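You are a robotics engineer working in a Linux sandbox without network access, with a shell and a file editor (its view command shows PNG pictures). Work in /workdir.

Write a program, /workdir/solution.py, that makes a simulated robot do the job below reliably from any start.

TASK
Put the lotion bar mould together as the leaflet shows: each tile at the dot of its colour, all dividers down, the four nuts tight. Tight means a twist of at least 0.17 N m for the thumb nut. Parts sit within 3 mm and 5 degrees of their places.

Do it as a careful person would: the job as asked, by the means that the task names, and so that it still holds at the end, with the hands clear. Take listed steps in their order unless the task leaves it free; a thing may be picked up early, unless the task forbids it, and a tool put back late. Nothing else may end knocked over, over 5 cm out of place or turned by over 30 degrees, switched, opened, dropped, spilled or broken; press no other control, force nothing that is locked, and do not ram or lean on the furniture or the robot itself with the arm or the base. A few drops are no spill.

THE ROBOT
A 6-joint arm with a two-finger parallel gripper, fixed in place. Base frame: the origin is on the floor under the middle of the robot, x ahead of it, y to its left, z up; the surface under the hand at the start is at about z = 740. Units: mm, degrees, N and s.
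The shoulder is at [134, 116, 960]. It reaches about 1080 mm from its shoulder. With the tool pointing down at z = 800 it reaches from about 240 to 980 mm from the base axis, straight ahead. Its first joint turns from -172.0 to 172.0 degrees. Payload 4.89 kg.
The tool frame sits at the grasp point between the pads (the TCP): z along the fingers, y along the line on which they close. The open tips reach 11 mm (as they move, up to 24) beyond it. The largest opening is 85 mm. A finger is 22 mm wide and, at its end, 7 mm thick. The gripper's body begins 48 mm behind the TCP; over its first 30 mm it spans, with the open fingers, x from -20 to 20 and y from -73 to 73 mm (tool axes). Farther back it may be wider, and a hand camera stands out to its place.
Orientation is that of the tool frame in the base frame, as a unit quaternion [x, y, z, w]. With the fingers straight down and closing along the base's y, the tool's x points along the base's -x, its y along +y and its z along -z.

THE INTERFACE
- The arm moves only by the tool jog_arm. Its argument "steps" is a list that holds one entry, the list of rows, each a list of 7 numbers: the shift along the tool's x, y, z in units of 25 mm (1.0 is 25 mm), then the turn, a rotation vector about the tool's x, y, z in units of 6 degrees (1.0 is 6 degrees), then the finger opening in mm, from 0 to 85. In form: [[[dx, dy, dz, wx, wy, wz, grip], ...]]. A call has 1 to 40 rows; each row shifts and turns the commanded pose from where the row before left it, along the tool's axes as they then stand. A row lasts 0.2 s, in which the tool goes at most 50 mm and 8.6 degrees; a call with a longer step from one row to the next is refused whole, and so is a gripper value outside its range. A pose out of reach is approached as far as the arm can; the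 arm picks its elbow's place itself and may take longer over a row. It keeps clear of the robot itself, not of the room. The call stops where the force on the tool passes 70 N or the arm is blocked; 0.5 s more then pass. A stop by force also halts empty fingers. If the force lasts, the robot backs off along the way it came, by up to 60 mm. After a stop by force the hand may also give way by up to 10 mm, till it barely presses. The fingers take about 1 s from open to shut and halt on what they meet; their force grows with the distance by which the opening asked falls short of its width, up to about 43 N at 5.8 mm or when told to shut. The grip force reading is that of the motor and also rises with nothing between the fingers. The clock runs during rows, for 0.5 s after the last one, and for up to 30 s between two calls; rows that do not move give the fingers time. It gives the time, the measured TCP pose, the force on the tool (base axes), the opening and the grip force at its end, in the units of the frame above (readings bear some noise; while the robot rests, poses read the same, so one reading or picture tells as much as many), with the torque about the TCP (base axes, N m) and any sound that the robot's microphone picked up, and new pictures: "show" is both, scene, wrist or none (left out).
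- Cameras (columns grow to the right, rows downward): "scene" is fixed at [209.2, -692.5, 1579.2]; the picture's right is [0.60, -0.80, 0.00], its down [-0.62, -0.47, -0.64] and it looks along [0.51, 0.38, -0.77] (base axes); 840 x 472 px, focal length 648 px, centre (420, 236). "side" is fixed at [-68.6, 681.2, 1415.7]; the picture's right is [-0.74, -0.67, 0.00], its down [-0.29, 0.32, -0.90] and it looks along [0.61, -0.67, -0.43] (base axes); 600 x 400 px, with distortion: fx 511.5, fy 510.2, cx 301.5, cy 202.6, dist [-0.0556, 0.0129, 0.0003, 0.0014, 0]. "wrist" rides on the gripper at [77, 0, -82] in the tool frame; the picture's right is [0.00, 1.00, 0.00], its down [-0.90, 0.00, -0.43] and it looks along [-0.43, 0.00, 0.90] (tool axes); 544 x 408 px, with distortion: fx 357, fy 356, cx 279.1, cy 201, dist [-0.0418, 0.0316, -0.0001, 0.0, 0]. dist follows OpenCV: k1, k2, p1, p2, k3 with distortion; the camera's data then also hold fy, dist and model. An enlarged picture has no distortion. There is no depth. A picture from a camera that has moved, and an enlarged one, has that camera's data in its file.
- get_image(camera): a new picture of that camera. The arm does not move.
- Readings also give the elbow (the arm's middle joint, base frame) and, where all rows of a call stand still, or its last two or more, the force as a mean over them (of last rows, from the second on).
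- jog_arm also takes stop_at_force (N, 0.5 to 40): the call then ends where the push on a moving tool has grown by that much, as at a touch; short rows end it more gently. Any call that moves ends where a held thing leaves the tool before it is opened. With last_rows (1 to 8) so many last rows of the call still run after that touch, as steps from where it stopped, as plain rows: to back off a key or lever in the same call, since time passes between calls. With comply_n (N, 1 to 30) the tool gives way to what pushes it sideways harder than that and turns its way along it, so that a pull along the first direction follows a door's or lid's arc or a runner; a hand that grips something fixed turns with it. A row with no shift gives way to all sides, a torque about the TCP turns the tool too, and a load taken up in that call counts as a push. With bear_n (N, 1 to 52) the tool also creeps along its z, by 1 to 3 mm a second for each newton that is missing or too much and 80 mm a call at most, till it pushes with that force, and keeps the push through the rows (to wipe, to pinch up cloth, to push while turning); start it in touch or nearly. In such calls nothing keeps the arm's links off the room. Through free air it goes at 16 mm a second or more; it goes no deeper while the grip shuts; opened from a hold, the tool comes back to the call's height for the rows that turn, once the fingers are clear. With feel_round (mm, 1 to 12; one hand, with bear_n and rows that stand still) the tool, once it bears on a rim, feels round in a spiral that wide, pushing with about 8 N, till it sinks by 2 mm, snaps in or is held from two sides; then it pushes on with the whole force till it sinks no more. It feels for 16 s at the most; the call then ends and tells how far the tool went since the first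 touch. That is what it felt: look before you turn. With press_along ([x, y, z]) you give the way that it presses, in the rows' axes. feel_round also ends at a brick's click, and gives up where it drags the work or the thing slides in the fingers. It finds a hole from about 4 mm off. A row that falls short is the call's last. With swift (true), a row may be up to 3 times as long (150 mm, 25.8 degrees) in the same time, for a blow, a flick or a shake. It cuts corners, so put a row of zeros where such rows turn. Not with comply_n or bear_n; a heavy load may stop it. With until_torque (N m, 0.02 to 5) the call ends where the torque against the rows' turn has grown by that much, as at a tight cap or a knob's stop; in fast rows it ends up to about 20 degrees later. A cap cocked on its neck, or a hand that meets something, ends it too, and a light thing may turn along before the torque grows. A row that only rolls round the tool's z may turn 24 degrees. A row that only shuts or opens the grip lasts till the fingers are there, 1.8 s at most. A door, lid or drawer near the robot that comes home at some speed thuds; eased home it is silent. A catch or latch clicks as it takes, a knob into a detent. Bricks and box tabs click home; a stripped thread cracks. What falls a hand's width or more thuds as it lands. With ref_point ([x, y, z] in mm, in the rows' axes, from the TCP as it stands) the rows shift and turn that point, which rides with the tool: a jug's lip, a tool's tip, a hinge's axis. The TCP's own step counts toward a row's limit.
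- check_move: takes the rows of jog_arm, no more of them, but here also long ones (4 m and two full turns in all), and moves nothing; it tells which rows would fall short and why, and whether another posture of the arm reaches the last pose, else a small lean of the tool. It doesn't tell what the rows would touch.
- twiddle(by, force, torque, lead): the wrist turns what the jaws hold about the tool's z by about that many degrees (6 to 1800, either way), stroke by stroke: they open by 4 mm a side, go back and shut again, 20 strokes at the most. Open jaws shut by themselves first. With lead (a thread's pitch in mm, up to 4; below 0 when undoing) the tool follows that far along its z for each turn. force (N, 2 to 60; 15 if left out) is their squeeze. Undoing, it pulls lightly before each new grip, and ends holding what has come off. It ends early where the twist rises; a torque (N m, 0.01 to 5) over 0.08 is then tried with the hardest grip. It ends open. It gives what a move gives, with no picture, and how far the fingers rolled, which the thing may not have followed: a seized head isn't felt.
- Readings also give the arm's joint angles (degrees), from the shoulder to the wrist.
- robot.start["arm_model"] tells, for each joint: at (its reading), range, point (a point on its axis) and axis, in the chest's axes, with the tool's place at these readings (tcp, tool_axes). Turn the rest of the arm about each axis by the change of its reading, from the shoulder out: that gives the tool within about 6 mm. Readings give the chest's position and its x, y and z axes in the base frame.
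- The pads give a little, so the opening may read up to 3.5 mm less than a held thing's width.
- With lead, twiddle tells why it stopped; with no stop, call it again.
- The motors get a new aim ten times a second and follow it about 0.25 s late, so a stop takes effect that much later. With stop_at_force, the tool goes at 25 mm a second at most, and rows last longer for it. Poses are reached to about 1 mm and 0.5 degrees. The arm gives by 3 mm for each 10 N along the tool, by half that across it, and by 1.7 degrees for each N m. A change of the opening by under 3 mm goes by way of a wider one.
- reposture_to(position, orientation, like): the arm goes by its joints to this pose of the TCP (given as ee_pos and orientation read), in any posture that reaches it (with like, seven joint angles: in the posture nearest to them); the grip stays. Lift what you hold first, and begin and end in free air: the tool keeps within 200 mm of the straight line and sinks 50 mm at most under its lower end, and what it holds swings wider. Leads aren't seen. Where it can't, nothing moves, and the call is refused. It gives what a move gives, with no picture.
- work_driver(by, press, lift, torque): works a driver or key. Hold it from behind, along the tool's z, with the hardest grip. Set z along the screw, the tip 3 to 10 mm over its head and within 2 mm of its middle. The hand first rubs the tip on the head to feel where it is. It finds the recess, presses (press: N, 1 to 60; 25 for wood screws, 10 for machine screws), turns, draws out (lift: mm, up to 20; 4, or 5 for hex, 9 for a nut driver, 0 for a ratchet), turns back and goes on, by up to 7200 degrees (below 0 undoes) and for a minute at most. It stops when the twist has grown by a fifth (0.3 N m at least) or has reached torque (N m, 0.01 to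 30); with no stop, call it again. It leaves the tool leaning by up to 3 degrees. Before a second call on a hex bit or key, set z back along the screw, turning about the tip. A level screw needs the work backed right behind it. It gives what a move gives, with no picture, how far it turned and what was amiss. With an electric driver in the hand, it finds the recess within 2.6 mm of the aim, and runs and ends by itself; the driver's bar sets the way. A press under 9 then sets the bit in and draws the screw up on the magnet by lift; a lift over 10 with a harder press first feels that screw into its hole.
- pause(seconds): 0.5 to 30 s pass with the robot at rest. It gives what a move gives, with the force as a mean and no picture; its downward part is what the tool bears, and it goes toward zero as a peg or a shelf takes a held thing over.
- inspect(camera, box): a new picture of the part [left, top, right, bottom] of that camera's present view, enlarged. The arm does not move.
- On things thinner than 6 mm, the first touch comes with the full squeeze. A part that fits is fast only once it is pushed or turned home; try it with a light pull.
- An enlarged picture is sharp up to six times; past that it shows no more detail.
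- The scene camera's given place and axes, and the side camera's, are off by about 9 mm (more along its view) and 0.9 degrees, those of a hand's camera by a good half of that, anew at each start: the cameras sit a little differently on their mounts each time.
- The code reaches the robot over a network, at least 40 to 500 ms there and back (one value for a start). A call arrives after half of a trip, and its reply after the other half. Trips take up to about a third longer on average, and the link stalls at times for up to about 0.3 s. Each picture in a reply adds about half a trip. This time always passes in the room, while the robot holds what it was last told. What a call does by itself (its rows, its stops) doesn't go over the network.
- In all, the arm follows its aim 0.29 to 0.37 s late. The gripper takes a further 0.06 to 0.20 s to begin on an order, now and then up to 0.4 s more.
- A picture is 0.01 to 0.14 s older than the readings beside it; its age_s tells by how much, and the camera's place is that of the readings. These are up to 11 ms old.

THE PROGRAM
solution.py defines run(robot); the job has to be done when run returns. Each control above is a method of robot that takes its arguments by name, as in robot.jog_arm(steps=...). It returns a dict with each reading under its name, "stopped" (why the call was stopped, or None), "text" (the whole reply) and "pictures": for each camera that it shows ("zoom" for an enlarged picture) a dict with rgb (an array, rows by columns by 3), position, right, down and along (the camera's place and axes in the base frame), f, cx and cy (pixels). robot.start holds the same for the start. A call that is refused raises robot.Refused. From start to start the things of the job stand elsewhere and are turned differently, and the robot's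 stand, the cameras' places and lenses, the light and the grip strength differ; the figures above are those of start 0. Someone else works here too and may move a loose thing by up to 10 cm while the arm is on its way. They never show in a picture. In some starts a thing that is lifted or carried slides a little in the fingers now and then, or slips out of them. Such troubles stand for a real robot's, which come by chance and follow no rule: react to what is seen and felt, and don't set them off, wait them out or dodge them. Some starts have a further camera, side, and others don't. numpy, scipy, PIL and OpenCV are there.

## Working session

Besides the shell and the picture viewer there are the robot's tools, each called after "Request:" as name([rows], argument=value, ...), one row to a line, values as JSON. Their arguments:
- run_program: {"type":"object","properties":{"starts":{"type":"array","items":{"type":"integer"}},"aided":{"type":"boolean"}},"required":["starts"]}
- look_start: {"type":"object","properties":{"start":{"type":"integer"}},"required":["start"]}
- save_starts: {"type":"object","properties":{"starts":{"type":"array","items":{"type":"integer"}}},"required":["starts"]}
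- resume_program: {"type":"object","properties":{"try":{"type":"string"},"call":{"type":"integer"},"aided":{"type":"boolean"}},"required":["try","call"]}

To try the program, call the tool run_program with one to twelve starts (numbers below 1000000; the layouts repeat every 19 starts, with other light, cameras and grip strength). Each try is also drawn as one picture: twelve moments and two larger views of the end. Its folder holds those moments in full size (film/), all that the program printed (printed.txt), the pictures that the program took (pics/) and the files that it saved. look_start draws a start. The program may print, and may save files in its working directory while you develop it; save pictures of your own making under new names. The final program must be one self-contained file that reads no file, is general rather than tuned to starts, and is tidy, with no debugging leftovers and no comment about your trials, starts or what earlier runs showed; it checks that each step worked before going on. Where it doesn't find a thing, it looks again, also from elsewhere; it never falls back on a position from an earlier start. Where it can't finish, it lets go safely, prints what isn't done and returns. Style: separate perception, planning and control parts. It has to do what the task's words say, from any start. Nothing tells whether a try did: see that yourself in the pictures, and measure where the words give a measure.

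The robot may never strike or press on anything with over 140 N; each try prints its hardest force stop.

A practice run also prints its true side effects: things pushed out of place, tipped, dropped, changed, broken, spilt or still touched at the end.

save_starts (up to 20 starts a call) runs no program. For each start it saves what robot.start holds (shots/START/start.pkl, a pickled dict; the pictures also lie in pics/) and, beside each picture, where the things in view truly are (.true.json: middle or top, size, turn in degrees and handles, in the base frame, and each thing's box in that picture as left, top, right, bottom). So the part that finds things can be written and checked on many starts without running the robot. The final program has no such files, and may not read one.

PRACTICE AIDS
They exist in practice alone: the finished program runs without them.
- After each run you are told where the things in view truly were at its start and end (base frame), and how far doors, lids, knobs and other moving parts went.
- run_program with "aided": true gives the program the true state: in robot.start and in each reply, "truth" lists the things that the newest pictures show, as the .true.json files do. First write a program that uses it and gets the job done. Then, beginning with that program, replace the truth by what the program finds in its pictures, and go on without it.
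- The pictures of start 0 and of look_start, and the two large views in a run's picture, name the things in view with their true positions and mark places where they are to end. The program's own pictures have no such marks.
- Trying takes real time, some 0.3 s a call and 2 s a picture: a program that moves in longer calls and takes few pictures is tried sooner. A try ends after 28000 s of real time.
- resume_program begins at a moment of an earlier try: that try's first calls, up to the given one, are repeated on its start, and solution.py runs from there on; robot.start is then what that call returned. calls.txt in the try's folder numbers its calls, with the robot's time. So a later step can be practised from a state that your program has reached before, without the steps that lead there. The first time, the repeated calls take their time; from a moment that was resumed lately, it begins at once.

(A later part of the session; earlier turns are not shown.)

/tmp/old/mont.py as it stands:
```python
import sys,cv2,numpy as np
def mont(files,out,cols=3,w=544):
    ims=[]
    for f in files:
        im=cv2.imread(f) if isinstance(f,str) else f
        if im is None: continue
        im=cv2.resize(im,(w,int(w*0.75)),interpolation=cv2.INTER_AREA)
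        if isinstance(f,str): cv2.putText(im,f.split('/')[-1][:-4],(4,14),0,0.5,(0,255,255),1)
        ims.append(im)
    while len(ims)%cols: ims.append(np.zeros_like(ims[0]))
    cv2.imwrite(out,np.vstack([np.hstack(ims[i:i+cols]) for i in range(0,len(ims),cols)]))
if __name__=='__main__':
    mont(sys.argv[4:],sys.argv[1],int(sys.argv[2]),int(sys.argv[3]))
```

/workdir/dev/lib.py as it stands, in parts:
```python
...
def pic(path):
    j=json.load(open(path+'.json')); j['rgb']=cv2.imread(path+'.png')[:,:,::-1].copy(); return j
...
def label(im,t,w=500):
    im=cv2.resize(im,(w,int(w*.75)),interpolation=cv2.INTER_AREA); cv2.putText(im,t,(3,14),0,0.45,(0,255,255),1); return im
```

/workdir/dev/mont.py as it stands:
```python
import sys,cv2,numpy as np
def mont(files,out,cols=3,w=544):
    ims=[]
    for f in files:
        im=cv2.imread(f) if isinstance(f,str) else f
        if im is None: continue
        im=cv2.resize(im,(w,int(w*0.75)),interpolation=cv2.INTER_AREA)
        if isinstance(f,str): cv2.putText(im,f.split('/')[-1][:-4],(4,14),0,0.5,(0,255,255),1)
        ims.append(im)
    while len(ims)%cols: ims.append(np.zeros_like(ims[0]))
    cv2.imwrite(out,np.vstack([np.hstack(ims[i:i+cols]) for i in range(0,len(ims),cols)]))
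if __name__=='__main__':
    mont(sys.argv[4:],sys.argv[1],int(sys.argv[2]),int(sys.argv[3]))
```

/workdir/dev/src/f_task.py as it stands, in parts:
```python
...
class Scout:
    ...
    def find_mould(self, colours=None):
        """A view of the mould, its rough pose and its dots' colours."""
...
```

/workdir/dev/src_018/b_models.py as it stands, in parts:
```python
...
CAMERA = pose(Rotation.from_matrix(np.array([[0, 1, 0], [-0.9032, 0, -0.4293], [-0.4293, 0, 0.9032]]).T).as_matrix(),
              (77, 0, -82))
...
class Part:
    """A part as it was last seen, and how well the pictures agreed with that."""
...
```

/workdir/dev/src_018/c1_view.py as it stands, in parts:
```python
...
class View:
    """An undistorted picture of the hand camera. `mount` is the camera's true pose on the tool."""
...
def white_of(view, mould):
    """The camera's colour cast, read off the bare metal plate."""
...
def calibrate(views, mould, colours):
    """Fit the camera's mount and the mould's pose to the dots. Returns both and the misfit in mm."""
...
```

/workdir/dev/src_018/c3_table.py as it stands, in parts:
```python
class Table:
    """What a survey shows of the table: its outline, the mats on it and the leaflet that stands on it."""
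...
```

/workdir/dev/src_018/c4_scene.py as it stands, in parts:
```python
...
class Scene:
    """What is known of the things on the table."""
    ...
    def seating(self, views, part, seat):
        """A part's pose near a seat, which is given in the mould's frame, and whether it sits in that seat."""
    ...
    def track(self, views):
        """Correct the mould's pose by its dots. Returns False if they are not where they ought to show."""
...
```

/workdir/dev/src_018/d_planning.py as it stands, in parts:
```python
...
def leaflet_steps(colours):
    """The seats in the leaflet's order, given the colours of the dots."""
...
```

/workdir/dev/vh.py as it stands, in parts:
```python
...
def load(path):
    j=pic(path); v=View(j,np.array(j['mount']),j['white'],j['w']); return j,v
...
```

Request:
run_program(starts=[69,70,71,72,73,74,75,76,77,78,79,80])

```text
start 69: the program ran to its end; ended at 1735 s after 585 calls; force stops 0; side effects: none; picture: runs/018_start69/film.png
truly, at the start (base frame, mm): mould base middle [583.0, -198.0, 766.0], turned -90.0 degrees; purple stamp tile middle [533.0, -417.0, 754.0], turned -92.0 degrees; yellow stamp tile middle [531.0, -492.0, 754.0], turned -92.0 degrees; blue stamp tile middle [528.0, -567.0, 754.0], turned -92.0 degrees; green stamp tile middle [607.0, -455.0, 754.0], turned -92.0 degrees; pink stamp tile middle [604.0, -534.0, 754.0], turned -92.0 degrees; grooved wall middle [838.0, 158.0, 756.0], turned -100.0 degrees; grooved wall middle [623.0, 73.0, 765.0], turned 0.0 degrees; divider plate middle [699.0, -403.0, 772.0], turned -92.0 degrees; divider plate middle [698.0, -441.0, 772.0], turned -92.0 degrees; divider plate middle [696.0, -479.0, 772.0], turned -92.0 degrees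; divider plate middle [695.0, -517.0, 772.0], turned -92.0 degrees; divider plate middle [694.0, -555.0, 772.0], turned -92.0 degrees; divider plate middle [692.0, -593.0, 772.0], turned -92.0 degrees; thumb nut middle [533.0, 152.0, 762.0], turned 180.0 degrees; thumb nut middle [593.0, 152.0, 762.0], turned 180.0 degrees
truly, at the end (base frame, mm): mould base middle [582.0, -198.0, 766.0], turned -90.0 degrees; purple stamp tile middle [581.0, -235.0, 753.0], turned -89.0 degrees; yellow stamp tile middle [582.0, -124.0, 753.0], turned -89.0 degrees; blue stamp tile middle [581.0, -272.0, 753.0], turned -89.0 degrees; green stamp tile middle [582.0, -198.0, 753.0], turned -90.0 degrees; pink stamp tile middle [581.0, -161.0, 753.0], turned -89.0 degrees; grooved wall middle [543.0, -199.0, 764.0], turned -90.0 degrees; grooved wall middle [620.0, -197.0, 764.0], turned 90.0 degrees; divider plate middle [582.0, -291.0, 771.0], turned -89.0 degrees; divider plate middle [581.0, -254.0, 771.0], turned -89.0 degrees; divider plate middle [582.0, -217.0, 771.0], turned -89.0 degrees; divider plate middle [581.0, -179.0, 771.0], turned -89.0 degrees; divider plate middle [582.0, -142.0, 771.0], turned -89.0 degrees; divider plate middle [581.0, -106.0, 771.0], turned -89.0 degrees; thumb nut middle [542.0, -89.0, 794.0], turned 161.0 degrees; thumb nut middle [620.0, -89.0, 794.0], turned 159.0 degrees
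While fitting the purple tile: it is no longer where it was seen.
Tightened nut 1 to 0.25 N m.
Tightened nut 2 to 0.25 N m.
Tightened nut 3 to 0.25 N m.
Tightened nut 4 to 0.25 N m.
The mould is assembled.

start 70: the program ran to its end; ended at 2053 s after 623 calls; force stops 0; side effects: none; picture: runs/018_start70/film.png
truly, at the start (base frame, mm): mould base middle [583.0, -198.0, 766.0], turned -90.0 degrees; purple stamp tile middle [446.0, -476.0, 745.0], turned 169.0 degrees; yellow stamp tile middle [533.0, -478.0, 754.0], turned -90.0 degrees; blue stamp tile middle [533.0, -553.0, 754.0], turned -90.0 degrees; green stamp tile middle [608.0, -438.0, 754.0], turned -90.0 degrees; pink stamp tile middle [608.0, -518.0, 754.0], turned -90.0 degrees; grooved wall middle [814.0, 226.0, 756.0], turned 104.0 degrees; grooved wall middle [621.0, 71.0, 765.0], turned 1.0 degrees; divider plate middle [698.0, -383.0, 772.0], turned -90.0 degrees; divider plate middle [698.0, -421.0, 772.0], turned -90.0 degrees; divider plate middle [698.0, -459.0, 772.0], turned -90.0 degrees; divider plate middle [698.0, -497.0, 772.0], turned -90.0 degrees; divider plate middle [698.0, -535.0, 772.0], turned -90.0 degrees; divider plate middle [698.0, -573.0, 772.0], turned -90.0 degrees; thumb nut middle [530.0, 150.0, 762.0], turned -179.0 degrees; thumb nut middle [590.0, 150.0, 762.0], turned -179.0 degrees
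truly, at the end (base frame, mm): mould base middle [583.0, -198.0, 766.0], turned -90.0 degrees; purple stamp tile middle [583.0, -235.0, 753.0], turned 90.0 degrees; yellow stamp tile middle [583.0, -124.0, 753.0], turned -90.0 degrees; blue stamp tile middle [583.0, -272.0, 753.0], turned -90.0 degrees; green stamp tile middle [583.0, -198.0, 753.0], turned -90.0 degrees; pink stamp tile middle [583.0, -161.0, 753.0], turned -90.0 degrees; grooved wall middle [544.0, -198.0, 764.0], turned -90.0 degrees; grooved wall middle [621.0, -198.0, 764.0], turned 90.0 degrees; divider plate middle [584.0, -291.0, 771.0], turned -90.0 degrees; divider plate middle [583.0, -254.0, 771.0], turned -90.0 degrees; divider plate middle [583.0, -217.0, 771.0], turned -90.0 degrees; divider plate middle [583.0, -179.0, 771.0], turned -90.0 degrees; divider plate middle [582.0, -142.0, 771.0], turned -90.0 degrees; divider plate middle [583.0, -105.0, 771.0], turned -89.0 degrees; thumb nut middle [544.0, -89.0, 794.0], turned 161.0 degrees; thumb nut middle [622.0, -307.0, 794.0], turned 105.0 degrees
While fitting the nut 1: a move ended early: stopped in row 1: the held thing left the tool; the commanded pose is now the measured one.
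Tightened nut 1 to 0.25 N m.
Tightened nut 2 to 0.25 N m.
While fitting the nut 3: a move ended early: stopped in row 9: the held thing left the tool; the commanded pose is now the measured one.
Tightened nut 3 to 0.25 N m.
Tightened nut 4 to 0.25 N m.
The mould is assembled.

start 71: the program ran to its end; ended at 2339 s after 814 calls; force stops 0; side effects: none; picture: runs/018_start71/film.png
truly, at the start (base frame, mm): mould base middle [683.0, -248.0, 766.0], turned -90.0 degrees; purple stamp tile middle [637.0, -465.0, 754.0], turned -95.0 degrees; yellow stamp tile middle [630.0, -540.0, 754.0], turned -95.0 degrees; blue stamp tile middle [623.0, -615.0, 754.0], turned -95.0 degrees; green stamp tile middle [708.0, -507.0, 754.0], turned -95.0 degrees; pink stamp tile middle [697.0, -655.0, 754.0], turned 82.0 degrees; grooved wall middle [723.0, -41.0, 765.0], turned 0.0 degrees; grooved wall middle [967.0, 163.0, 756.0], turned -123.0 degrees; divider plate middle [803.0, -461.0, 772.0], turned -95.0 degrees; divider plate middle [799.0, -498.0, 772.0], turned -95.0 degrees; divider plate middle [796.0, -536.0, 772.0], turned -95.0 degrees; divider plate middle [792.0, -574.0, 772.0], turned -95.0 degrees; divider plate middle [789.0, -612.0, 772.0], turned -95.0 degrees; divider plate middle [785.0, -650.0, 772.0], turned -95.0 degrees; thumb nut middle [633.0, 103.0, 762.0], turned -180.0 degrees; thumb nut middle [693.0, 103.0, 762.0], turned -180.0 degrees
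truly, at the end (base frame, mm): mould base middle [683.0, -248.0, 766.0], turned -90.0 degrees; purple stamp tile middle [683.0, -286.0, 753.0], turned -90.0 degrees; yellow stamp tile middle [682.0, -174.0, 753.0], turned -90.0 degrees; blue stamp tile middle [683.0, -322.0, 753.0], turned -90.0 degrees; green stamp tile middle [682.0, -248.0, 753.0], turned -90.0 degrees; pink stamp tile middle [682.0, -211.0, 753.0], turned 91.0 degrees; grooved wall middle [721.0, -248.0, 764.0], turned 90.0 degrees; grooved wall middle [644.0, -249.0, 764.0], turned -90.0 degrees; divider plate middle [683.0, -341.0, 771.0], turned -90.0 degrees; divider plate middle [683.0, -304.0, 771.0], turned -89.0 degrees; divider plate middle [682.0, -267.0, 771.0], turned -90.0 degrees; divider plate middle [682.0, -156.0, 771.0], turned 91.0 degrees; divider plate middle [684.0, -230.0, 771.0], turned -89.0 degrees; divider plate middle [684.0, -193.0, 771.0], turned -89.0 degrees; thumb nut middle [644.0, -357.0, 794.0], turned 159.0 degrees; thumb nut middle [722.0, -357.0, 794.0], turned 157.0 degrees
While fitting the yellow tile: a move ended early: stopped in row 13: the held thing left the tool; the commanded pose is now the measured one.
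While fitting the near wall: it has shifted too far in the fingers.
While fitting the divider 4: a move ended early: stopped in row 18: the held thing left the tool; the commanded pose is now the measured one.
While fitting the divider 6: the fingers did not shut on it as planned.
Tightened nut 1 to 0.25 N m.
Tightened nut 2 to 0.25 N m.
Tightened nut 3 to 0.25 N m.
While fitting the nut 4: it has shifted too far in the fingers.
Tightened nut 4 to 0.25 N m.
The mould is assembled.

start 72: the program ran to its end; ended at 1863 s after 588 calls; force stops 0; side effects: none; picture: runs/018_start72/film.png
truly, at the start (base frame, mm): mould base middle [633.0, -198.0, 766.0], turned -90.0 degrees; purple stamp tile middle [582.0, -415.0, 754.0], turned -88.0 degrees; yellow stamp tile middle [584.0, -490.0, 754.0], turned -88.0 degrees; blue stamp tile middle [586.0, -565.0, 754.0], turned -88.0 degrees; green stamp tile middle [658.0, -448.0, 754.0], turned -88.0 degrees; pink stamp tile middle [680.0, -579.0, 754.0], turned 169.0 degrees; grooved wall middle [674.0, -7.0, 765.0], turned 0.0 degrees; grooved wall middle [852.0, 54.0, 763.0], turned -5.0 degrees; divider plate middle [747.0, -390.0, 772.0], turned -88.0 degrees; divider plate middle [748.0, -428.0, 772.0], turned -88.0 degrees; divider plate middle [749.0, -466.0, 772.0], turned -88.0 degrees; divider plate middle [750.0, -504.0, 772.0], turned -88.0 degrees; divider plate middle [751.0, -542.0, 772.0], turned -88.0 degrees; divider plate middle [752.0, -580.0, 772.0], turned -88.0 degrees; thumb nut middle [584.0, 137.0, 762.0], turned -180.0 degrees; thumb nut middle [644.0, 137.0, 762.0], turned -180.0 degrees
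truly, at the end (base frame, mm): mould base middle [632.0, -198.0, 766.0], turned -90.0 degrees; purple stamp tile middle [632.0, -235.0, 753.0], turned -90.0 degrees; yellow stamp tile middle [632.0, -123.0, 753.0], turned -90.0 degrees; blue stamp tile middle [632.0, -272.0, 753.0], turned -90.0 degrees; green stamp tile middle [633.0, -198.0, 753.0], turned -90.0 degrees; pink stamp tile middle [632.0, -161.0, 753.0], turned 90.0 degrees; grooved wall middle [671.0, -198.0, 764.0], turned 90.0 degrees; grooved wall middle [594.0, -198.0, 764.0], turned -90.0 degrees; divider plate middle [633.0, -291.0, 771.0], turned -90.0 degrees; divider plate middle [633.0, -254.0, 771.0], turned -90.0 degrees; divider plate middle [632.0, -217.0, 771.0], turned -90.0 degrees; divider plate middle [633.0, -180.0, 771.0], turned -90.0 degrees; divider plate middle [633.0, -142.0, 771.0], turned -90.0 degrees; divider plate middle [633.0, -105.0, 771.0], turned -90.0 degrees; thumb nut middle [593.0, -307.0, 794.0], turned 160.0 degrees; thumb nut middle [671.0, -89.0, 794.0], turned 161.0 degrees
While fitting the green tile: it is no longer where it was seen.
Tightened nut 1 to 0.25 N m.
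Tightened nut 2 to 0.25 N m.
Tightened nut 3 to 0.25 N m.
Tightened nut 4 to 0.25 N m.
The mould is assembled.

start 73: the program ran to its end; ended at 2161 s after 712 calls; force stops 0; side effects: none; picture: runs/018_start73/film.png
truly, at the start (base frame, mm): mould base middle [683.0, -148.0, 766.0], turned -90.0 degrees; purple stamp tile middle [630.0, -363.0, 754.0], turned -87.0 degrees; yellow stamp tile middle [472.0, -365.0, 745.0], turned 18.0 degrees; blue stamp tile middle [638.0, -513.0, 754.0], turned -87.0 degrees; green stamp tile middle [707.0, -394.0, 754.0], turned -87.0 degrees; pink stamp tile middle [711.0, -474.0, 754.0], turned -87.0 degrees; grooved wall middle [720.0, 59.0, 765.0], turned 4.0 degrees; grooved wall middle [890.0, 139.0, 763.0], turned -12.0 degrees; divider plate middle [793.0, -334.0, 772.0], turned -87.0 degrees; divider plate middle [796.0, -372.0, 772.0], turned -87.0 degrees; divider plate middle [798.0, -410.0, 772.0], turned -87.0 degrees; divider plate middle [800.0, -448.0, 772.0], turned -87.0 degrees; divider plate middle [802.0, -486.0, 772.0], turned -87.0 degrees; divider plate middle [804.0, -524.0, 772.0], turned -87.0 degrees; thumb nut middle [620.0, 196.0, 762.0], turned -176.0 degrees; thumb nut middle [680.0, 200.0, 762.0], turned -176.0 degrees
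truly, at the end (base frame, mm): mould base middle [683.0, -148.0, 766.0], turned -90.0 degrees; purple stamp tile middle [683.0, -185.0, 753.0], turned -90.0 degrees; yellow stamp tile middle [683.0, -74.0, 753.0], turned -90.0 degrees; blue stamp tile middle [683.0, -222.0, 753.0], turned 90.0 degrees; green stamp tile middle [683.0, -148.0, 753.0], turned -90.0 degrees; pink stamp tile middle [683.0, -111.0, 753.0], turned -90.0 degrees; grooved wall middle [721.0, -149.0, 764.0], turned 90.0 degrees; grooved wall middle [644.0, -148.0, 764.0], turned -90.0 degrees; divider plate middle [682.0, -241.0, 771.0], turned -90.0 degrees; divider plate middle [683.0, -204.0, 771.0], turned -90.0 degrees; divider plate middle [683.0, -167.0, 771.0], turned -90.0 degrees; divider plate middle [682.0, -130.0, 771.0], turned -90.0 degrees; divider plate middle [683.0, -93.0, 771.0], turned -90.0 degrees; divider plate middle [683.0, -56.0, 771.0], turned -90.0 degrees; thumb nut middle [644.0, -257.0, 794.0], turned 165.0 degrees; thumb nut middle [722.0, -257.0, 794.0], turned 162.0 degrees
While fitting the blue tile: a move ended early: stopped in row 39: the held thing left the tool; the commanded pose is now the measured one.
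While fitting the purple tile: it is no longer where it was seen.
While fitting the purple tile: a move ended early: stopped in row 21: the held thing left the tool; the commanded pose is now the measured one.
While fitting the green tile: a move ended early: stopped in row 13: the held thing left the tool; the commanded pose is now the measured one.
While fitting the far wall: a move ended early: stopped in row 15: the held thing left the tool; the commanded pose is now the measured one.
Tightened nut 1 to 0.25 N m.
Tightened nut 2 to 0.25 N m.
Tightened nut 3 to 0.25 N m.
Tightened nut 4 to 0.25 N m.
The mould is assembled.

start 74: the program ran to its end; ended at 1825 s after 592 calls; force stops 0; side effects: none; picture: runs/018_start74/film.png
truly, at the start (base frame, mm): mould base middle [633.0, -198.0, 766.0], turned -90.0 degrees; purple stamp tile middle [577.0, -398.0, 754.0], turned -94.0 degrees; yellow stamp tile middle [572.0, -472.0, 754.0], turned -94.0 degrees; blue stamp tile middle [567.0, -547.0, 754.0], turned -94.0 degrees; green stamp tile middle [649.0, -437.0, 754.0], turned -94.0 degrees; pink stamp tile middle [644.0, -560.0, 754.0], turned -33.0 degrees; grooved wall middle [767.0, -122.0, 762.0], turned 87.0 degrees; grooved wall middle [661.0, 71.0, 765.0], turned -5.0 degrees; divider plate middle [742.0, -388.0, 772.0], turned -94.0 degrees; divider plate middle [740.0, -426.0, 772.0], turned -94.0 degrees; divider plate middle [738.0, -464.0, 772.0], turned -94.0 degrees; divider plate middle [735.0, -502.0, 772.0], turned -94.0 degrees; divider plate middle [733.0, -540.0, 772.0], turned -94.0 degrees; divider plate middle [730.0, -578.0, 772.0], turned -94.0 degrees; thumb nut middle [577.0, 157.0, 762.0], turned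 175.0 degrees; thumb nut middle [637.0, 152.0, 762.0], turned 175.0 degrees
truly, at the end (base frame, mm): mould base middle [631.0, -197.0, 766.0], turned -90.0 degrees; purple stamp tile middle [631.0, -234.0, 753.0], turned -90.0 degrees; yellow stamp tile middle [631.0, -123.0, 753.0], turned -90.0 degrees; blue stamp tile middle [630.0, -271.0, 753.0], turned -90.0 degrees; green stamp tile middle [631.0, -197.0, 753.0], turned -90.0 degrees; pink stamp tile middle [631.0, -160.0, 753.0], turned -90.0 degrees; grooved wall middle [669.0, -197.0, 764.0], turned 89.0 degrees; grooved wall middle [592.0, -198.0, 764.0], turned -90.0 degrees; divider plate middle [630.0, -290.0, 771.0], turned -90.0 degrees; divider plate middle [631.0, -253.0, 771.0], turned -90.0 degrees; divider plate middle [629.0, -216.0, 771.0], turned -90.0 degrees; divider plate middle [630.0, -179.0, 771.0], turned -90.0 degrees; divider plate middle [630.0, -142.0, 771.0], turned -90.0 degrees; divider plate middle [631.0, -105.0, 771.0], turned -90.0 degrees; thumb nut middle [670.0, -89.0, 794.0], turned 154.0 degrees; thumb nut middle [669.0, -307.0, 794.0], turned 147.0 degrees
Tightened nut 1 to 0.25 N m.
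Tightened nut 2 to 0.25 N m.
Tightened nut 3 to 0.25 N m.
Tightened nut 4 to 0.25 N m.
The mould is assembled.

start 75: the program ran to its end; ended at 1811 s after 569 calls; force stops 0; side effects: none; picture: runs/018_start75/film.png
truly, at the start (base frame, mm): mould base middle [583.0, -198.0, 766.0], turned -90.0 degrees; purple stamp tile middle [533.0, -403.0, 754.0], turned -90.0 degrees; yellow stamp tile middle [533.0, -478.0, 754.0], turned -90.0 degrees; blue stamp tile middle [533.0, -553.0, 754.0], turned -90.0 degrees; green stamp tile middle [608.0, -438.0, 754.0], turned -90.0 degrees; pink stamp tile middle [610.0, -611.0, 752.0], turned -24.0 degrees; grooved wall middle [620.0, 0.0, 765.0], turned 4.0 degrees; grooved wall middle [615.0, 65.0, 765.0], turned 4.0 degrees; divider plate middle [698.0, -383.0, 772.0], turned -90.0 degrees; divider plate middle [698.0, -421.0, 772.0], turned -90.0 degrees; divider plate middle [698.0, -459.0, 772.0], turned -90.0 degrees; divider plate middle [698.0, -497.0, 772.0], turned -90.0 degrees; divider plate middle [698.0, -535.0, 772.0], turned -90.0 degrees; divider plate middle [698.0, -573.0, 772.0], turned -90.0 degrees; thumb nut middle [520.0, 137.0, 762.0], turned -176.0 degrees; thumb nut middle [579.0, 142.0, 762.0], turned -176.0 degrees
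truly, at the end (base frame, mm): mould base middle [582.0, -198.0, 766.0], turned -90.0 degrees; purple stamp tile middle [582.0, -235.0, 753.0], turned -89.0 degrees; yellow stamp tile middle [582.0, -124.0, 753.0], turned -90.0 degrees; blue stamp tile middle [582.0, -272.0, 753.0], turned -89.0 degrees; green stamp tile middle [583.0, -198.0, 753.0], turned -90.0 degrees; pink stamp tile middle [583.0, -161.0, 753.0], turned -89.0 degrees; grooved wall middle [620.0, -198.0, 764.0], turned 90.0 degrees; grooved wall middle [544.0, -199.0, 764.0], turned -90.0 degrees; divider plate middle [582.0, -291.0, 771.0], turned -89.0 degrees; divider plate middle [582.0, -254.0, 771.0], turned -89.0 degrees; divider plate middle [582.0, -217.0, 771.0], turned -89.0 degrees; divider plate middle [581.0, -179.0, 771.0], turned -89.0 degrees; divider plate middle [581.0, -143.0, 771.0], turned -89.0 degrees; divider plate middle [581.0, -106.0, 771.0], turned -89.0 degrees; thumb nut middle [544.0, -307.0, 794.0], turned 76.0 degrees; thumb nut middle [622.0, -307.0, 794.0], turned 164.0 degrees
While fitting the blue tile: it is no longer where it was seen.
Tightened nut 1 to 0.25 N m.
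Tightened nut 2 to 0.23 N m.
Tightened nut 3 to 0.25 N m.
Tightened nut 4 to 0.25 N m.
The mould is assembled.

start 76: the program ran to its end; ended at 1841 s after 606 calls; force stops 0; side effects: none; picture: runs/018_start76/film.png
truly, at the start (base frame, mm): mould base middle [683.0, -248.0, 766.0], turned -90.0 degrees; purple stamp tile middle [633.0, -453.0, 754.0], turned -90.0 degrees; yellow stamp tile middle [633.0, -528.0, 754.0], turned -90.0 degrees; blue stamp tile middle [633.0, -603.0, 754.0], turned -90.0 degrees; green stamp tile middle [708.0, -488.0, 754.0], turned -90.0 degrees; pink stamp tile middle [708.0, -568.0, 754.0], turned -90.0 degrees; grooved wall middle [723.0, -42.0, 765.0], turned 0.0 degrees; grooved wall middle [723.0, 23.0, 765.0], turned 0.0 degrees; divider plate middle [798.0, -433.0, 772.0], turned -90.0 degrees; divider plate middle [798.0, -471.0, 772.0], turned -90.0 degrees; divider plate middle [798.0, -509.0, 772.0], turned -90.0 degrees; divider plate middle [798.0, -547.0, 772.0], turned -90.0 degrees; divider plate middle [798.0, -585.0, 772.0], turned -90.0 degrees; divider plate middle [798.0, -623.0, 772.0], turned -90.0 degrees; thumb nut middle [633.0, 102.0, 762.0], turned 180.0 degrees; thumb nut middle [693.0, 102.0, 762.0], turned 180.0 degrees
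truly, at the end (base frame, mm): mould base middle [682.0, -248.0, 766.0], turned -90.0 degrees; purple stamp tile middle [682.0, -285.0, 753.0], turned -90.0 degrees; yellow stamp tile middle [682.0, -174.0, 753.0], turned -90.0 degrees; blue stamp tile middle [682.0, -322.0, 753.0], turned -90.0 degrees; green stamp tile middle [682.0, -248.0, 753.0], turned -91.0 degrees; pink stamp tile middle [683.0, -210.0, 753.0], turned -90.0 degrees; grooved wall middle [721.0, -248.0, 764.0], turned 90.0 degrees; grooved wall middle [643.0, -248.0, 764.0], turned -90.0 degrees; divider plate middle [683.0, -340.0, 771.0], turned -90.0 degrees; divider plate middle [682.0, -303.0, 771.0], turned -90.0 degrees; divider plate middle [681.0, -266.0, 771.0], turned -90.0 degrees; divider plate middle [676.0, -233.0, 786.0], turned -95.0 degrees; divider plate middle [682.0, -192.0, 771.0], turned -90.0 degrees; divider plate middle [683.0, -155.0, 771.0], turned -90.0 degrees; thumb nut middle [643.0, -357.0, 794.0], turned 164.0 degrees; thumb nut middle [721.0, -357.0, 794.0], turned 164.0 degrees
While fitting the divider 4: a move ended early: stopped in row 7: the held thing left the tool; the commanded pose is now the measured one.
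Tightened nut 1 to 0.23 N m.
Tightened nut 2 to 0.21 N m.
Tightened nut 3 to 0.22 N m.
Tightened nut 4 to 0.22 N m.
The mould is assembled.

start 77: the program ran to its end; ended at 1865 s after 595 calls; force stops 0; side effects: none; picture: runs/018_start77/film.png
truly, at the start (base frame, mm): mould base middle [583.0, -298.0, 766.0], turned -90.0 degrees; purple stamp tile middle [533.0, -503.0, 754.0], turned -90.0 degrees; yellow stamp tile middle [533.0, -578.0, 754.0], turned -90.0 degrees; blue stamp tile middle [533.0, -653.0, 754.0], turned -90.0 degrees; green stamp tile middle [608.0, -538.0, 754.0], turned -90.0 degrees; pink stamp tile middle [608.0, -618.0, 754.0], turned -90.0 degrees; grooved wall middle [623.0, -92.0, 765.0], turned 0.0 degrees; grooved wall middle [623.0, -27.0, 765.0], turned 0.0 degrees; divider plate middle [698.0, -483.0, 772.0], turned -90.0 degrees; divider plate middle [698.0, -521.0, 772.0], turned -90.0 degrees; divider plate middle [698.0, -559.0, 772.0], turned -90.0 degrees; divider plate middle [698.0, -597.0, 772.0], turned -90.0 degrees; divider plate middle [698.0, -635.0, 772.0], turned -90.0 degrees; divider plate middle [698.0, -673.0, 772.0], turned -90.0 degrees; thumb nut middle [345.0, -143.0, 753.0], turned -159.0 degrees; thumb nut middle [593.0, 52.0, 762.0], turned 180.0 degrees
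truly, at the end (base frame, mm): mould base middle [582.0, -296.0, 766.0], turned -90.0 degrees; purple stamp tile middle [582.0, -333.0, 753.0], turned -90.0 degrees; yellow stamp tile middle [582.0, -223.0, 753.0], turned -90.0 degrees; blue stamp tile middle [583.0, -371.0, 753.0], turned -90.0 degrees; green stamp tile middle [582.0, -296.0, 753.0], turned -90.0 degrees; pink stamp tile middle [582.0, -260.0, 753.0], turned -90.0 degrees; grooved wall middle [621.0, -297.0, 764.0], turned 90.0 degrees; grooved wall middle [544.0, -297.0, 764.0], turned -90.0 degrees; divider plate middle [581.0, -389.0, 771.0], turned -90.0 degrees; divider plate middle [583.0, -352.0, 771.0], turned -90.0 degrees; divider plate middle [581.0, -315.0, 771.0], turned -91.0 degrees; divider plate middle [581.0, -278.0, 771.0], turned -91.0 degrees; divider plate middle [582.0, -242.0, 771.0], turned -90.0 degrees; divider plate middle [583.0, -205.0, 771.0], turned -90.0 degrees; thumb nut middle [543.0, -405.0, 794.0], turned 140.0 degrees; thumb nut middle [621.0, -187.0, 794.0], turned 177.0 degrees
While fitting the divider 1: a move ended early: stopped in row 9: the held thing left the tool; the commanded pose is now the measured one.
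Tightened nut 1 to 0.25 N m.
Tightened nut 2 to 0.25 N m.
Tightened nut 3 to 0.25 N m.
Tightened nut 4 to 0.25 N m.
The mould is assembled.

start 78: the program ran to its end; ended at 1835 s after 611 calls; force stops 0; side effects: none; picture: runs/018_start78/film.png
truly, at the start (base frame, mm): mould base middle [583.0, -198.0, 766.0], turned -90.0 degrees; purple stamp tile middle [533.0, -403.0, 754.0], turned -90.0 degrees; yellow stamp tile middle [533.0, -478.0, 754.0], turned -90.0 degrees; blue stamp tile middle [533.0, -553.0, 754.0], turned -90.0 degrees; green stamp tile middle [608.0, -438.0, 754.0], turned -90.0 degrees; pink stamp tile middle [608.0, -518.0, 754.0], turned -90.0 degrees; grooved wall middle [616.0, 0.0, 765.0], turned 1.0 degrees; grooved wall middle [615.0, 65.0, 765.0], turned 1.0 degrees; divider plate middle [698.0, -383.0, 772.0], turned -90.0 degrees; divider plate middle [698.0, -421.0, 772.0], turned -90.0 degrees; divider plate middle [698.0, -459.0, 772.0], turned -90.0 degrees; divider plate middle [698.0, -497.0, 772.0], turned -90.0 degrees; divider plate middle [698.0, -535.0, 772.0], turned -90.0 degrees; divider plate middle [698.0, -573.0, 772.0], turned -90.0 degrees; thumb nut middle [524.0, 142.0, 762.0], turned -179.0 degrees; thumb nut middle [584.0, 143.0, 762.0], turned -179.0 degrees
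truly, at the end (base frame, mm): mould base middle [582.0, -198.0, 766.0], turned -90.0 degrees; purple stamp tile middle [582.0, -235.0, 753.0], turned -90.0 degrees; yellow stamp tile middle [583.0, -124.0, 753.0], turned -90.0 degrees; blue stamp tile middle [582.0, -272.0, 753.0], turned -90.0 degrees; green stamp tile middle [582.0, -198.0, 753.0], turned -90.0 degrees; pink stamp tile middle [583.0, -161.0, 753.0], turned -90.0 degrees; grooved wall middle [621.0, -197.0, 764.0], turned 90.0 degrees; grooved wall middle [544.0, -198.0, 764.0], turned -90.0 degrees; divider plate middle [582.0, -290.0, 771.0], turned -89.0 degrees; divider plate middle [582.0, -253.0, 771.0], turned -89.0 degrees; divider plate middle [582.0, -217.0, 771.0], turned -90.0 degrees; divider plate middle [583.0, -179.0, 771.0], turned -89.0 degrees; divider plate middle [583.0, -142.0, 771.0], turned -89.0 degrees; divider plate middle [583.0, -105.0, 771.0], turned -89.0 degrees; thumb nut middle [543.0, -307.0, 794.0], turned 71.0 degrees; thumb nut middle [621.0, -89.0, 794.0], turned 159.0 degrees
While fitting the far wall: a move ended early: stopped in row 14: the held thing left the tool; the commanded pose is now the measured one.
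Tightened nut 1 to 0.25 N m.
Tightened nut 2 to 0.25 N m.
Tightened nut 3 to 0.25 N m.
Tightened nut 4 to 0.25 N m.
The mould is assembled.

start 79: the program ran to its end; ended at 1769 s after 581 calls; force stops 0; side effects: none; picture: runs/018_start79/film.png
truly, at the start (base frame, mm): mould base middle [683.0, -198.0, 766.0], turned -90.0 degrees; purple stamp tile middle [628.0, -421.0, 754.0], turned -91.0 degrees; yellow stamp tile middle [627.0, -496.0, 754.0], turned -91.0 degrees; blue stamp tile middle [627.0, -571.0, 754.0], turned -91.0 degrees; green stamp tile middle [703.0, -457.0, 754.0], turned -91.0 degrees; pink stamp tile middle [708.0, -581.0, 754.0], turned -78.0 degrees; grooved wall middle [817.0, -170.0, 756.0], turned 90.0 degrees; grooved wall middle [723.0, 77.0, 765.0], turned 2.0 degrees; divider plate middle [794.0, -403.0, 772.0], turned -91.0 degrees; divider plate middle [793.0, -441.0, 772.0], turned -91.0 degrees; divider plate middle [793.0, -479.0, 772.0], turned -91.0 degrees; divider plate middle [792.0, -517.0, 772.0], turned -91.0 degrees; divider plate middle [792.0, -555.0, 772.0], turned -91.0 degrees; divider plate middle [791.0, -593.0, 772.0], turned -91.0 degrees; thumb nut middle [631.0, 154.0, 762.0], turned -178.0 degrees; thumb nut middle [691.0, 155.0, 762.0], turned -178.0 degrees
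truly, at the end (base frame, mm): mould base middle [681.0, -198.0, 766.0], turned -90.0 degrees; purple stamp tile middle [682.0, -235.0, 753.0], turned -89.0 degrees; yellow stamp tile middle [682.0, -124.0, 753.0], turned -90.0 degrees; blue stamp tile middle [682.0, -272.0, 753.0], turned -89.0 degrees; green stamp tile middle [682.0, -198.0, 753.0], turned -89.0 degrees; pink stamp tile middle [682.0, -161.0, 753.0], turned -89.0 degrees; grooved wall middle [720.0, -198.0, 764.0], turned 90.0 degrees; grooved wall middle [643.0, -199.0, 764.0], turned -90.0 degrees; divider plate middle [682.0, -291.0, 771.0], turned -88.0 degrees; divider plate middle [681.0, -254.0, 771.0], turned -89.0 degrees; divider plate middle [683.0, -217.0, 771.0], turned -88.0 degrees; divider plate middle [680.0, -179.0, 771.0], turned -88.0 degrees; divider plate middle [681.0, -142.0, 771.0], turned -88.0 degrees; divider plate middle [681.0, -106.0, 771.0], turned -89.0 degrees; thumb nut middle [643.0, -308.0, 794.0], turned 163.0 degrees; thumb nut middle [721.0, -307.0, 794.0], turned 162.0 degrees
While fitting the green tile: it is no longer where it was seen.
Tightened nut 1 to 0.25 N m.
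Tightened nut 2 to 0.25 N m.
Tightened nut 3 to 0.25 N m.
Tightened nut 4 to 0.25 N m.
The mould is assembled.

start 80: the program ran to its end; ended at 1899 s after 570 calls; force stops 0; side effects: none; picture: runs/018_start80/film.png
truly, at the start (base frame, mm): mould base middle [583.0, -298.0, 766.0], turned -90.0 degrees; purple stamp tile middle [535.0, -504.0, 754.0], turned -92.0 degrees; yellow stamp tile middle [533.0, -579.0, 754.0], turned -92.0 degrees; blue stamp tile middle [531.0, -654.0, 754.0], turned -92.0 degrees; green stamp tile middle [609.0, -541.0, 754.0], turned -92.0 degrees; pink stamp tile middle [649.0, -717.0, 751.0], turned 101.0 degrees; grooved wall middle [623.0, -92.0, 765.0], turned 0.0 degrees; grooved wall middle [623.0, -27.0, 765.0], turned 0.0 degrees; divider plate middle [701.0, -489.0, 772.0], turned -92.0 degrees; divider plate middle [700.0, -527.0, 772.0], turned -92.0 degrees; divider plate middle [699.0, -565.0, 772.0], turned -92.0 degrees; divider plate middle [698.0, -603.0, 772.0], turned -92.0 degrees; divider plate middle [697.0, -641.0, 772.0], turned -92.0 degrees; divider plate middle [696.0, -679.0, 772.0], turned -92.0 degrees; thumb nut middle [436.0, -22.0, 753.0], turned 94.0 degrees; thumb nut middle [593.0, 52.0, 762.0], turned 180.0 degrees
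truly, at the end (base frame, mm): mould base middle [579.0, -297.0, 766.0], turned -90.0 degrees; purple stamp tile middle [579.0, -334.0, 753.0], turned -90.0 degrees; yellow stamp tile middle [580.0, -223.0, 753.0], turned -90.0 degrees; blue stamp tile middle [579.0, -371.0, 753.0], turned -90.0 degrees; green stamp tile middle [579.0, -297.0, 753.0], turned -90.0 degrees; pink stamp tile middle [580.0, -260.0, 753.0], turned 90.0 degrees; grooved wall middle [618.0, -297.0, 764.0], turned 90.0 degrees; grooved wall middle [540.0, -297.0, 764.0], turned -90.0 degrees; divider plate middle [579.0, -390.0, 771.0], turned -90.0 degrees; divider plate middle [577.0, -352.0, 771.0], turned -90.0 degrees; divider plate middle [578.0, -315.0, 771.0], turned -90.0 degrees; divider plate middle [578.0, -279.0, 771.0], turned -90.0 degrees; divider plate middle [581.0, -242.0, 771.0], turned -90.0 degrees; divider plate middle [580.0, -205.0, 771.0], turned -90.0 degrees; thumb nut middle [539.0, -406.0, 794.0], turned 10.0 degrees; thumb nut middle [617.0, -406.0, 794.0], turned 30.0 degrees
Tightened nut 1 to 0.25 N m.
Tightened nut 2 to 0.25 N m.
Tightened nut 3 to 0.25 N m.
Tightened nut 4 to 0.25 N m.
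The mould is assembled.
```

```bash
cd /workdir/runs/018_start76; ls pics | grep png | tail -62 | tr '\n' ' '; python3 - <<'E'
import cv2,glob,numpy as np
fs=sorted(glob.glob('pics/*zoom.png'))
ims=[cv2.resize(cv2.imread(f),(816,612),interpolation=cv2.INTER_CUBIC) for f in fs[-2:]]
cv2.imwrite('/tmp/m1.png',np.hstack(ims))
E
```

```text
349_zoom.png 352_zoom.png 355_zoom.png 358_zoom.png 366_zoom.png 379_zoom.png 382_zoom.png 385_zoom.png 388_zoom.png 391_zoom.png 394_zoom.png 398_zoom.png 408_zoom.png 411_zoom.png 414_zoom.png 417_zoom.png 421_zoom.png 428_zoom.png 435_zoom.png 437_zoom.png 452_zoom.png 455_zoom.png 458_zoom.png 461_zoom.png 465_zoom.png 472_zoom.png 480_zoom.png 483_zoom.png 486_zoom.png 490_zoom.png 493_zoom.png 500_zoom.png 508_zoom.png 511_zoom.png 514_zoom.png 518_zoom.png 521_zoom.png 524_zoom.png 527_zoom.png 534_zoom.png 548_zoom.png 551_zoom.png 554_zoom.png 557_zoom.png 561_zoom.png 569_zoom.png 585_zoom.png 588_zoom.png 591_zoom.png 594_zoom.png 597_zoom.png 604_zoom.png 618_zoom.png 621_zoom.png 624_zoom.png 627_zoom.png 630_zoom.png 637_zoom.png 651_zoom.png 654_zoom.png 657_zoom.png 660_zoom.png 
```

View /tmp/m1.png

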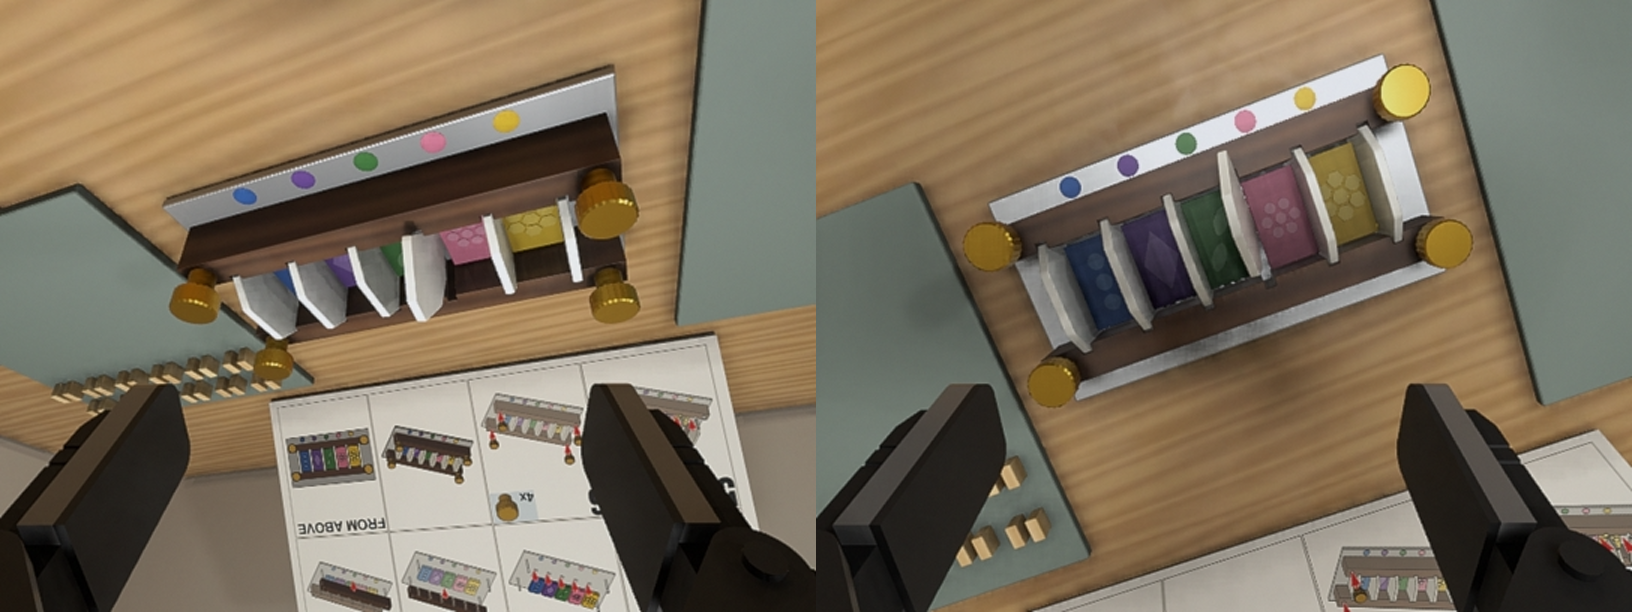

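```bash
cd /workdir/dev; export OMP_NUM_THREADS=1; cat > fin.py <<'E'
"""rebuild calibration of a run of the final build from its pics folder"""
from lib import *
import lib
def opened(d):
    d='/workdir/runs/'+d
    names=[n[:-4] for n in sorted(glob.glob(d+'/pics/*zoom.png'),key=lambda n:int(os.path.basename(n).split('_')[0]))]
    cache='/tmp/fin_'+os.path.basename(d)+'.pkl'
    if os.path.exists(cache): mount,mould,white,colours,i=pickle.load(open(cache,'rb'))
    else:
        for i,n in enumerate(names):
            v=View(pic(n)); f=find_mould(v,748)
            if f: break
        mould,colours=f; white=white_of(v,mould)
        mount,mould,mis=calibrate([View(pic(n),CAMERA,white) for n in names[i+7:i+14]],mould,colours)
        pickle.dump((mount,mould,white,colours,i),open(cache,'wb'))
    view=lambda n,w=85:View(pic(n if isinstance(n,str) else d+'/pics/%03d_zoom'%n),mount,white,w)
    s=Scene(Table([view(n) for n in names[i+1:i+7]],mould),mould,colours)
    return s,view,names
E
cat > /tmp/t.py <<'E'
from fin import *
lib.log=print
s,view,names=opened('018_start76')
print([os.path.basename(n)[:3] for n in names[-80:]])
seats=leaflet_steps(s.colours)
for seat in seats: seat.part=Part(seat.kind,seat.colour,s.mould@seat.frame,True); s.parts.append(seat.part)
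V=[view(n) for n in names[-2:]]
s.track(V);s.track(V)
for seat in seats[7:]: s.seating(V,seat.part,seat.frame)
ims=[cv2.imread(n+'.png') for n in names[-68:-38]]
mont([label(i,os.path.basename(n),320) for i,n in zip(ims,names[-68:-38])],'/tmp/m1.png',6,320)
E
PYTHONPATH=. python3 /tmp/t.py; awk '$2>650 && $2<1100' ../runs/018_start76/calls.txt | grep -v -E "check_move" | awk '{printf "%s:%s ",$1,substr($4,1,3)}'
```

```text
322:jog 323:jog 325:jog 326:ins 327:jog 328:jog 329:jog 330:jog 331:jog 332:jog 333:jog 334:jog 335:jog 337:jog 338:ins 340:jog 341:ins 343:jog 344:ins 346:jog 347:ins 349:jog 350:ins 352:jog 353:ins 355:jog 356:ins 357:jog 358:jog 359:jog 360:jog 362:jog 363:jog 365:jog 366:ins 368:jog 369:ins 371:jog 372:ins 374:jog 375:ins 377:jog 378:ins 379:jog 380:jog 381:jog 382:jog 384:jog 385:ins 386:jog 387:jog 388:jog 389:jog 390:jog 391:jog 392:ins 393:jog 394:ins 395:jog 396:jog 397:jog 398:jog 399:jog 400:jog 401:jog 402:jog 403:jog 404:jog 405:jog 407:jog 408:ins 410:jog 411:ins 413:jog 414:ins 416:jog 417:ins 419:jog 420:ins 421:jog 422:jog 423:jog 424:jog 426:jog 427:ins 428:jog 429:jog 430:jog 431:jog 432:jog 434:jog 435:ins 437:jog 438:ins 440:jog 441:ins 443:jog 444:ins 446:jog 447:ins 448:jog 449:jog 450:jog 451:jog 453:jog 454:ins 455:jog 456:jog 457:jog 458:jog 459:jog 461:jog 462:ins 464:jog 465:ins 467:jog 468:ins 470:jog 471:ins 473:jog 474:ins 476:jog 477:ins 479:jog 480:ins 481:jog 482:jog 483:jog 484:jog 486:jog 487:ins 488:jog 489:jog 490:jog 491:twi 492:jog Traceback (most recent call last):
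  File "/tmp/t.py", line 1, in <module>
    from fin import *
  File "/workdir/dev/fin.py", line 2, in <module>
    from lib import *
  File "/workdir/dev/lib.py", line 4, in <module>
    exec(compile(_src,'/tmp/lib_src.py','exec'))
    ~~~~^^^^^^^^^^^^^^^^^^^^^^^^^^^^^^^^^^^^^^^^
  File "/tmp/lib_src.py", line 12, in <module>
    import cv2
ModuleNotFoundError: No module named 'cv2'
```

View /tmp/m1.png

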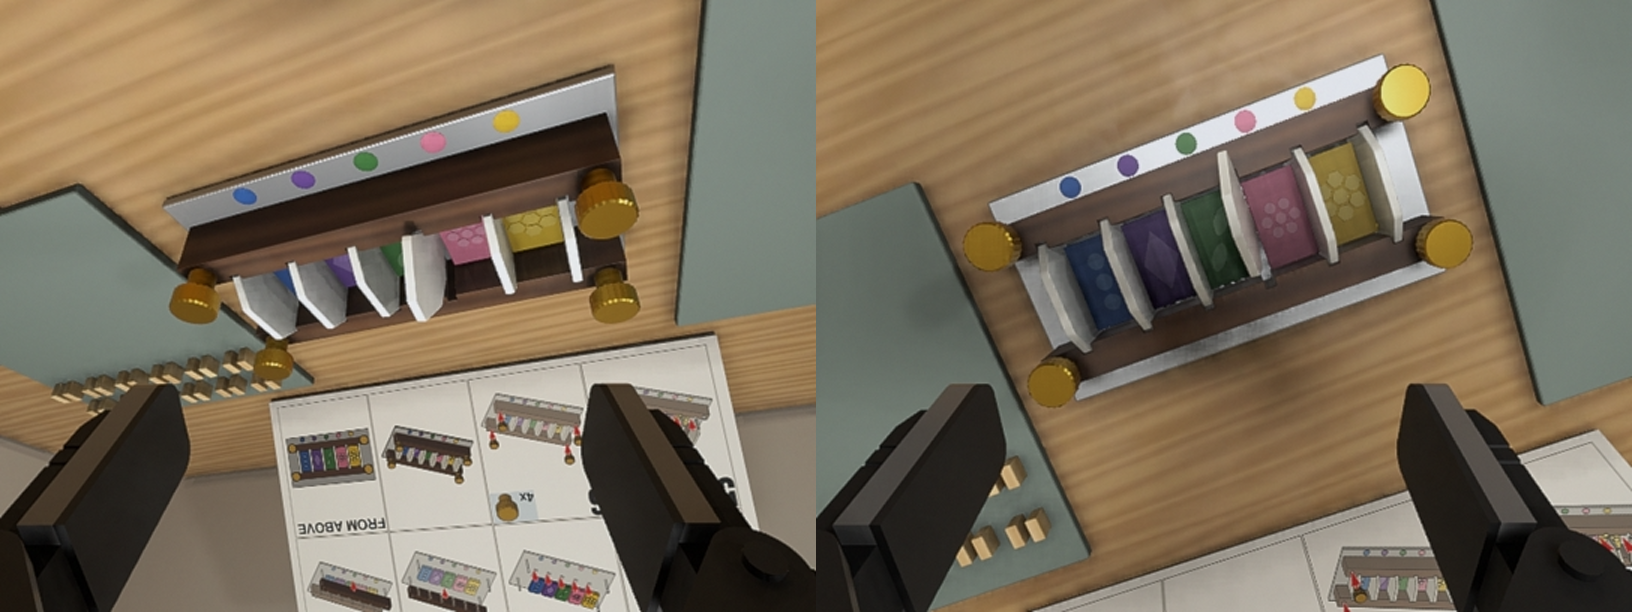

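```bash
cd /workdir/dev; export OMP_NUM_THREADS=1; cp /tmp/t.py t_76.py; python3 t_76.py
```

```text
['256', '259', '267', '281', '284', '287', '290', '294', '297', '300', '307', '317', '320', '323', '327', '330', '337', '346', '349', '352', '355', '358', '366', '379', '382', '385', '388', '391', '394', '398', '408', '411', '414', '417', '421', '428', '435', '437', '452', '455', '458', '461', '465', '472', '480', '483', '486', '490', '493', '500', '508', '511', '514', '518', '521', '524', '527', '534', '548', '551', '554', '557', '561', '569', '585', '588', '591', '594', '597', '604', '618', '621', '624', '627', '630', '637', '651', '654', '657', '660']
  track 10 0 [-1.01  0.31] 0.09 [0.4  0.17]
  track 5 0 [-0.06  0.04] -0.04 [0.13 0.05]
  check white divider [0.7  0.36 0.54] [-0.3  -0.19  0.01] 0.89
  check white divider [0.14 0.15 0.26] [-0.08  0.17 -0.02] 0.91
  check white divider [-0.44  0.04 -0.05] [0.24 0.07 0.08] 0.94
  check white divider [-0.51 -0.62 -0.64] [-0.31 -0.05  0.18] 0.41
  check white divider [ 0.45  0.12 -0.12] [-0.07 -0.05  0.11] 0.94
  check white divider [ 1.   -0.17 -0.48] [ 0.01 -0.23  0.3 ] 0.83
  check yellow nut [ 0.27 -0.21  0.3 ] [ 0.06  0.16 -0.03] 0.74
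  check yellow nut [ 0.4  -0.27  0.21] [-0.04  0.08  0.01] 0.74
  check yellow nut [ 0.48 -0.05  0.27] [0.45 0.07 0.07] 0.74
  check yellow nut [ 0.44 -0.09  0.23] [ 0.17 -0.13  0.01] 0.75
```

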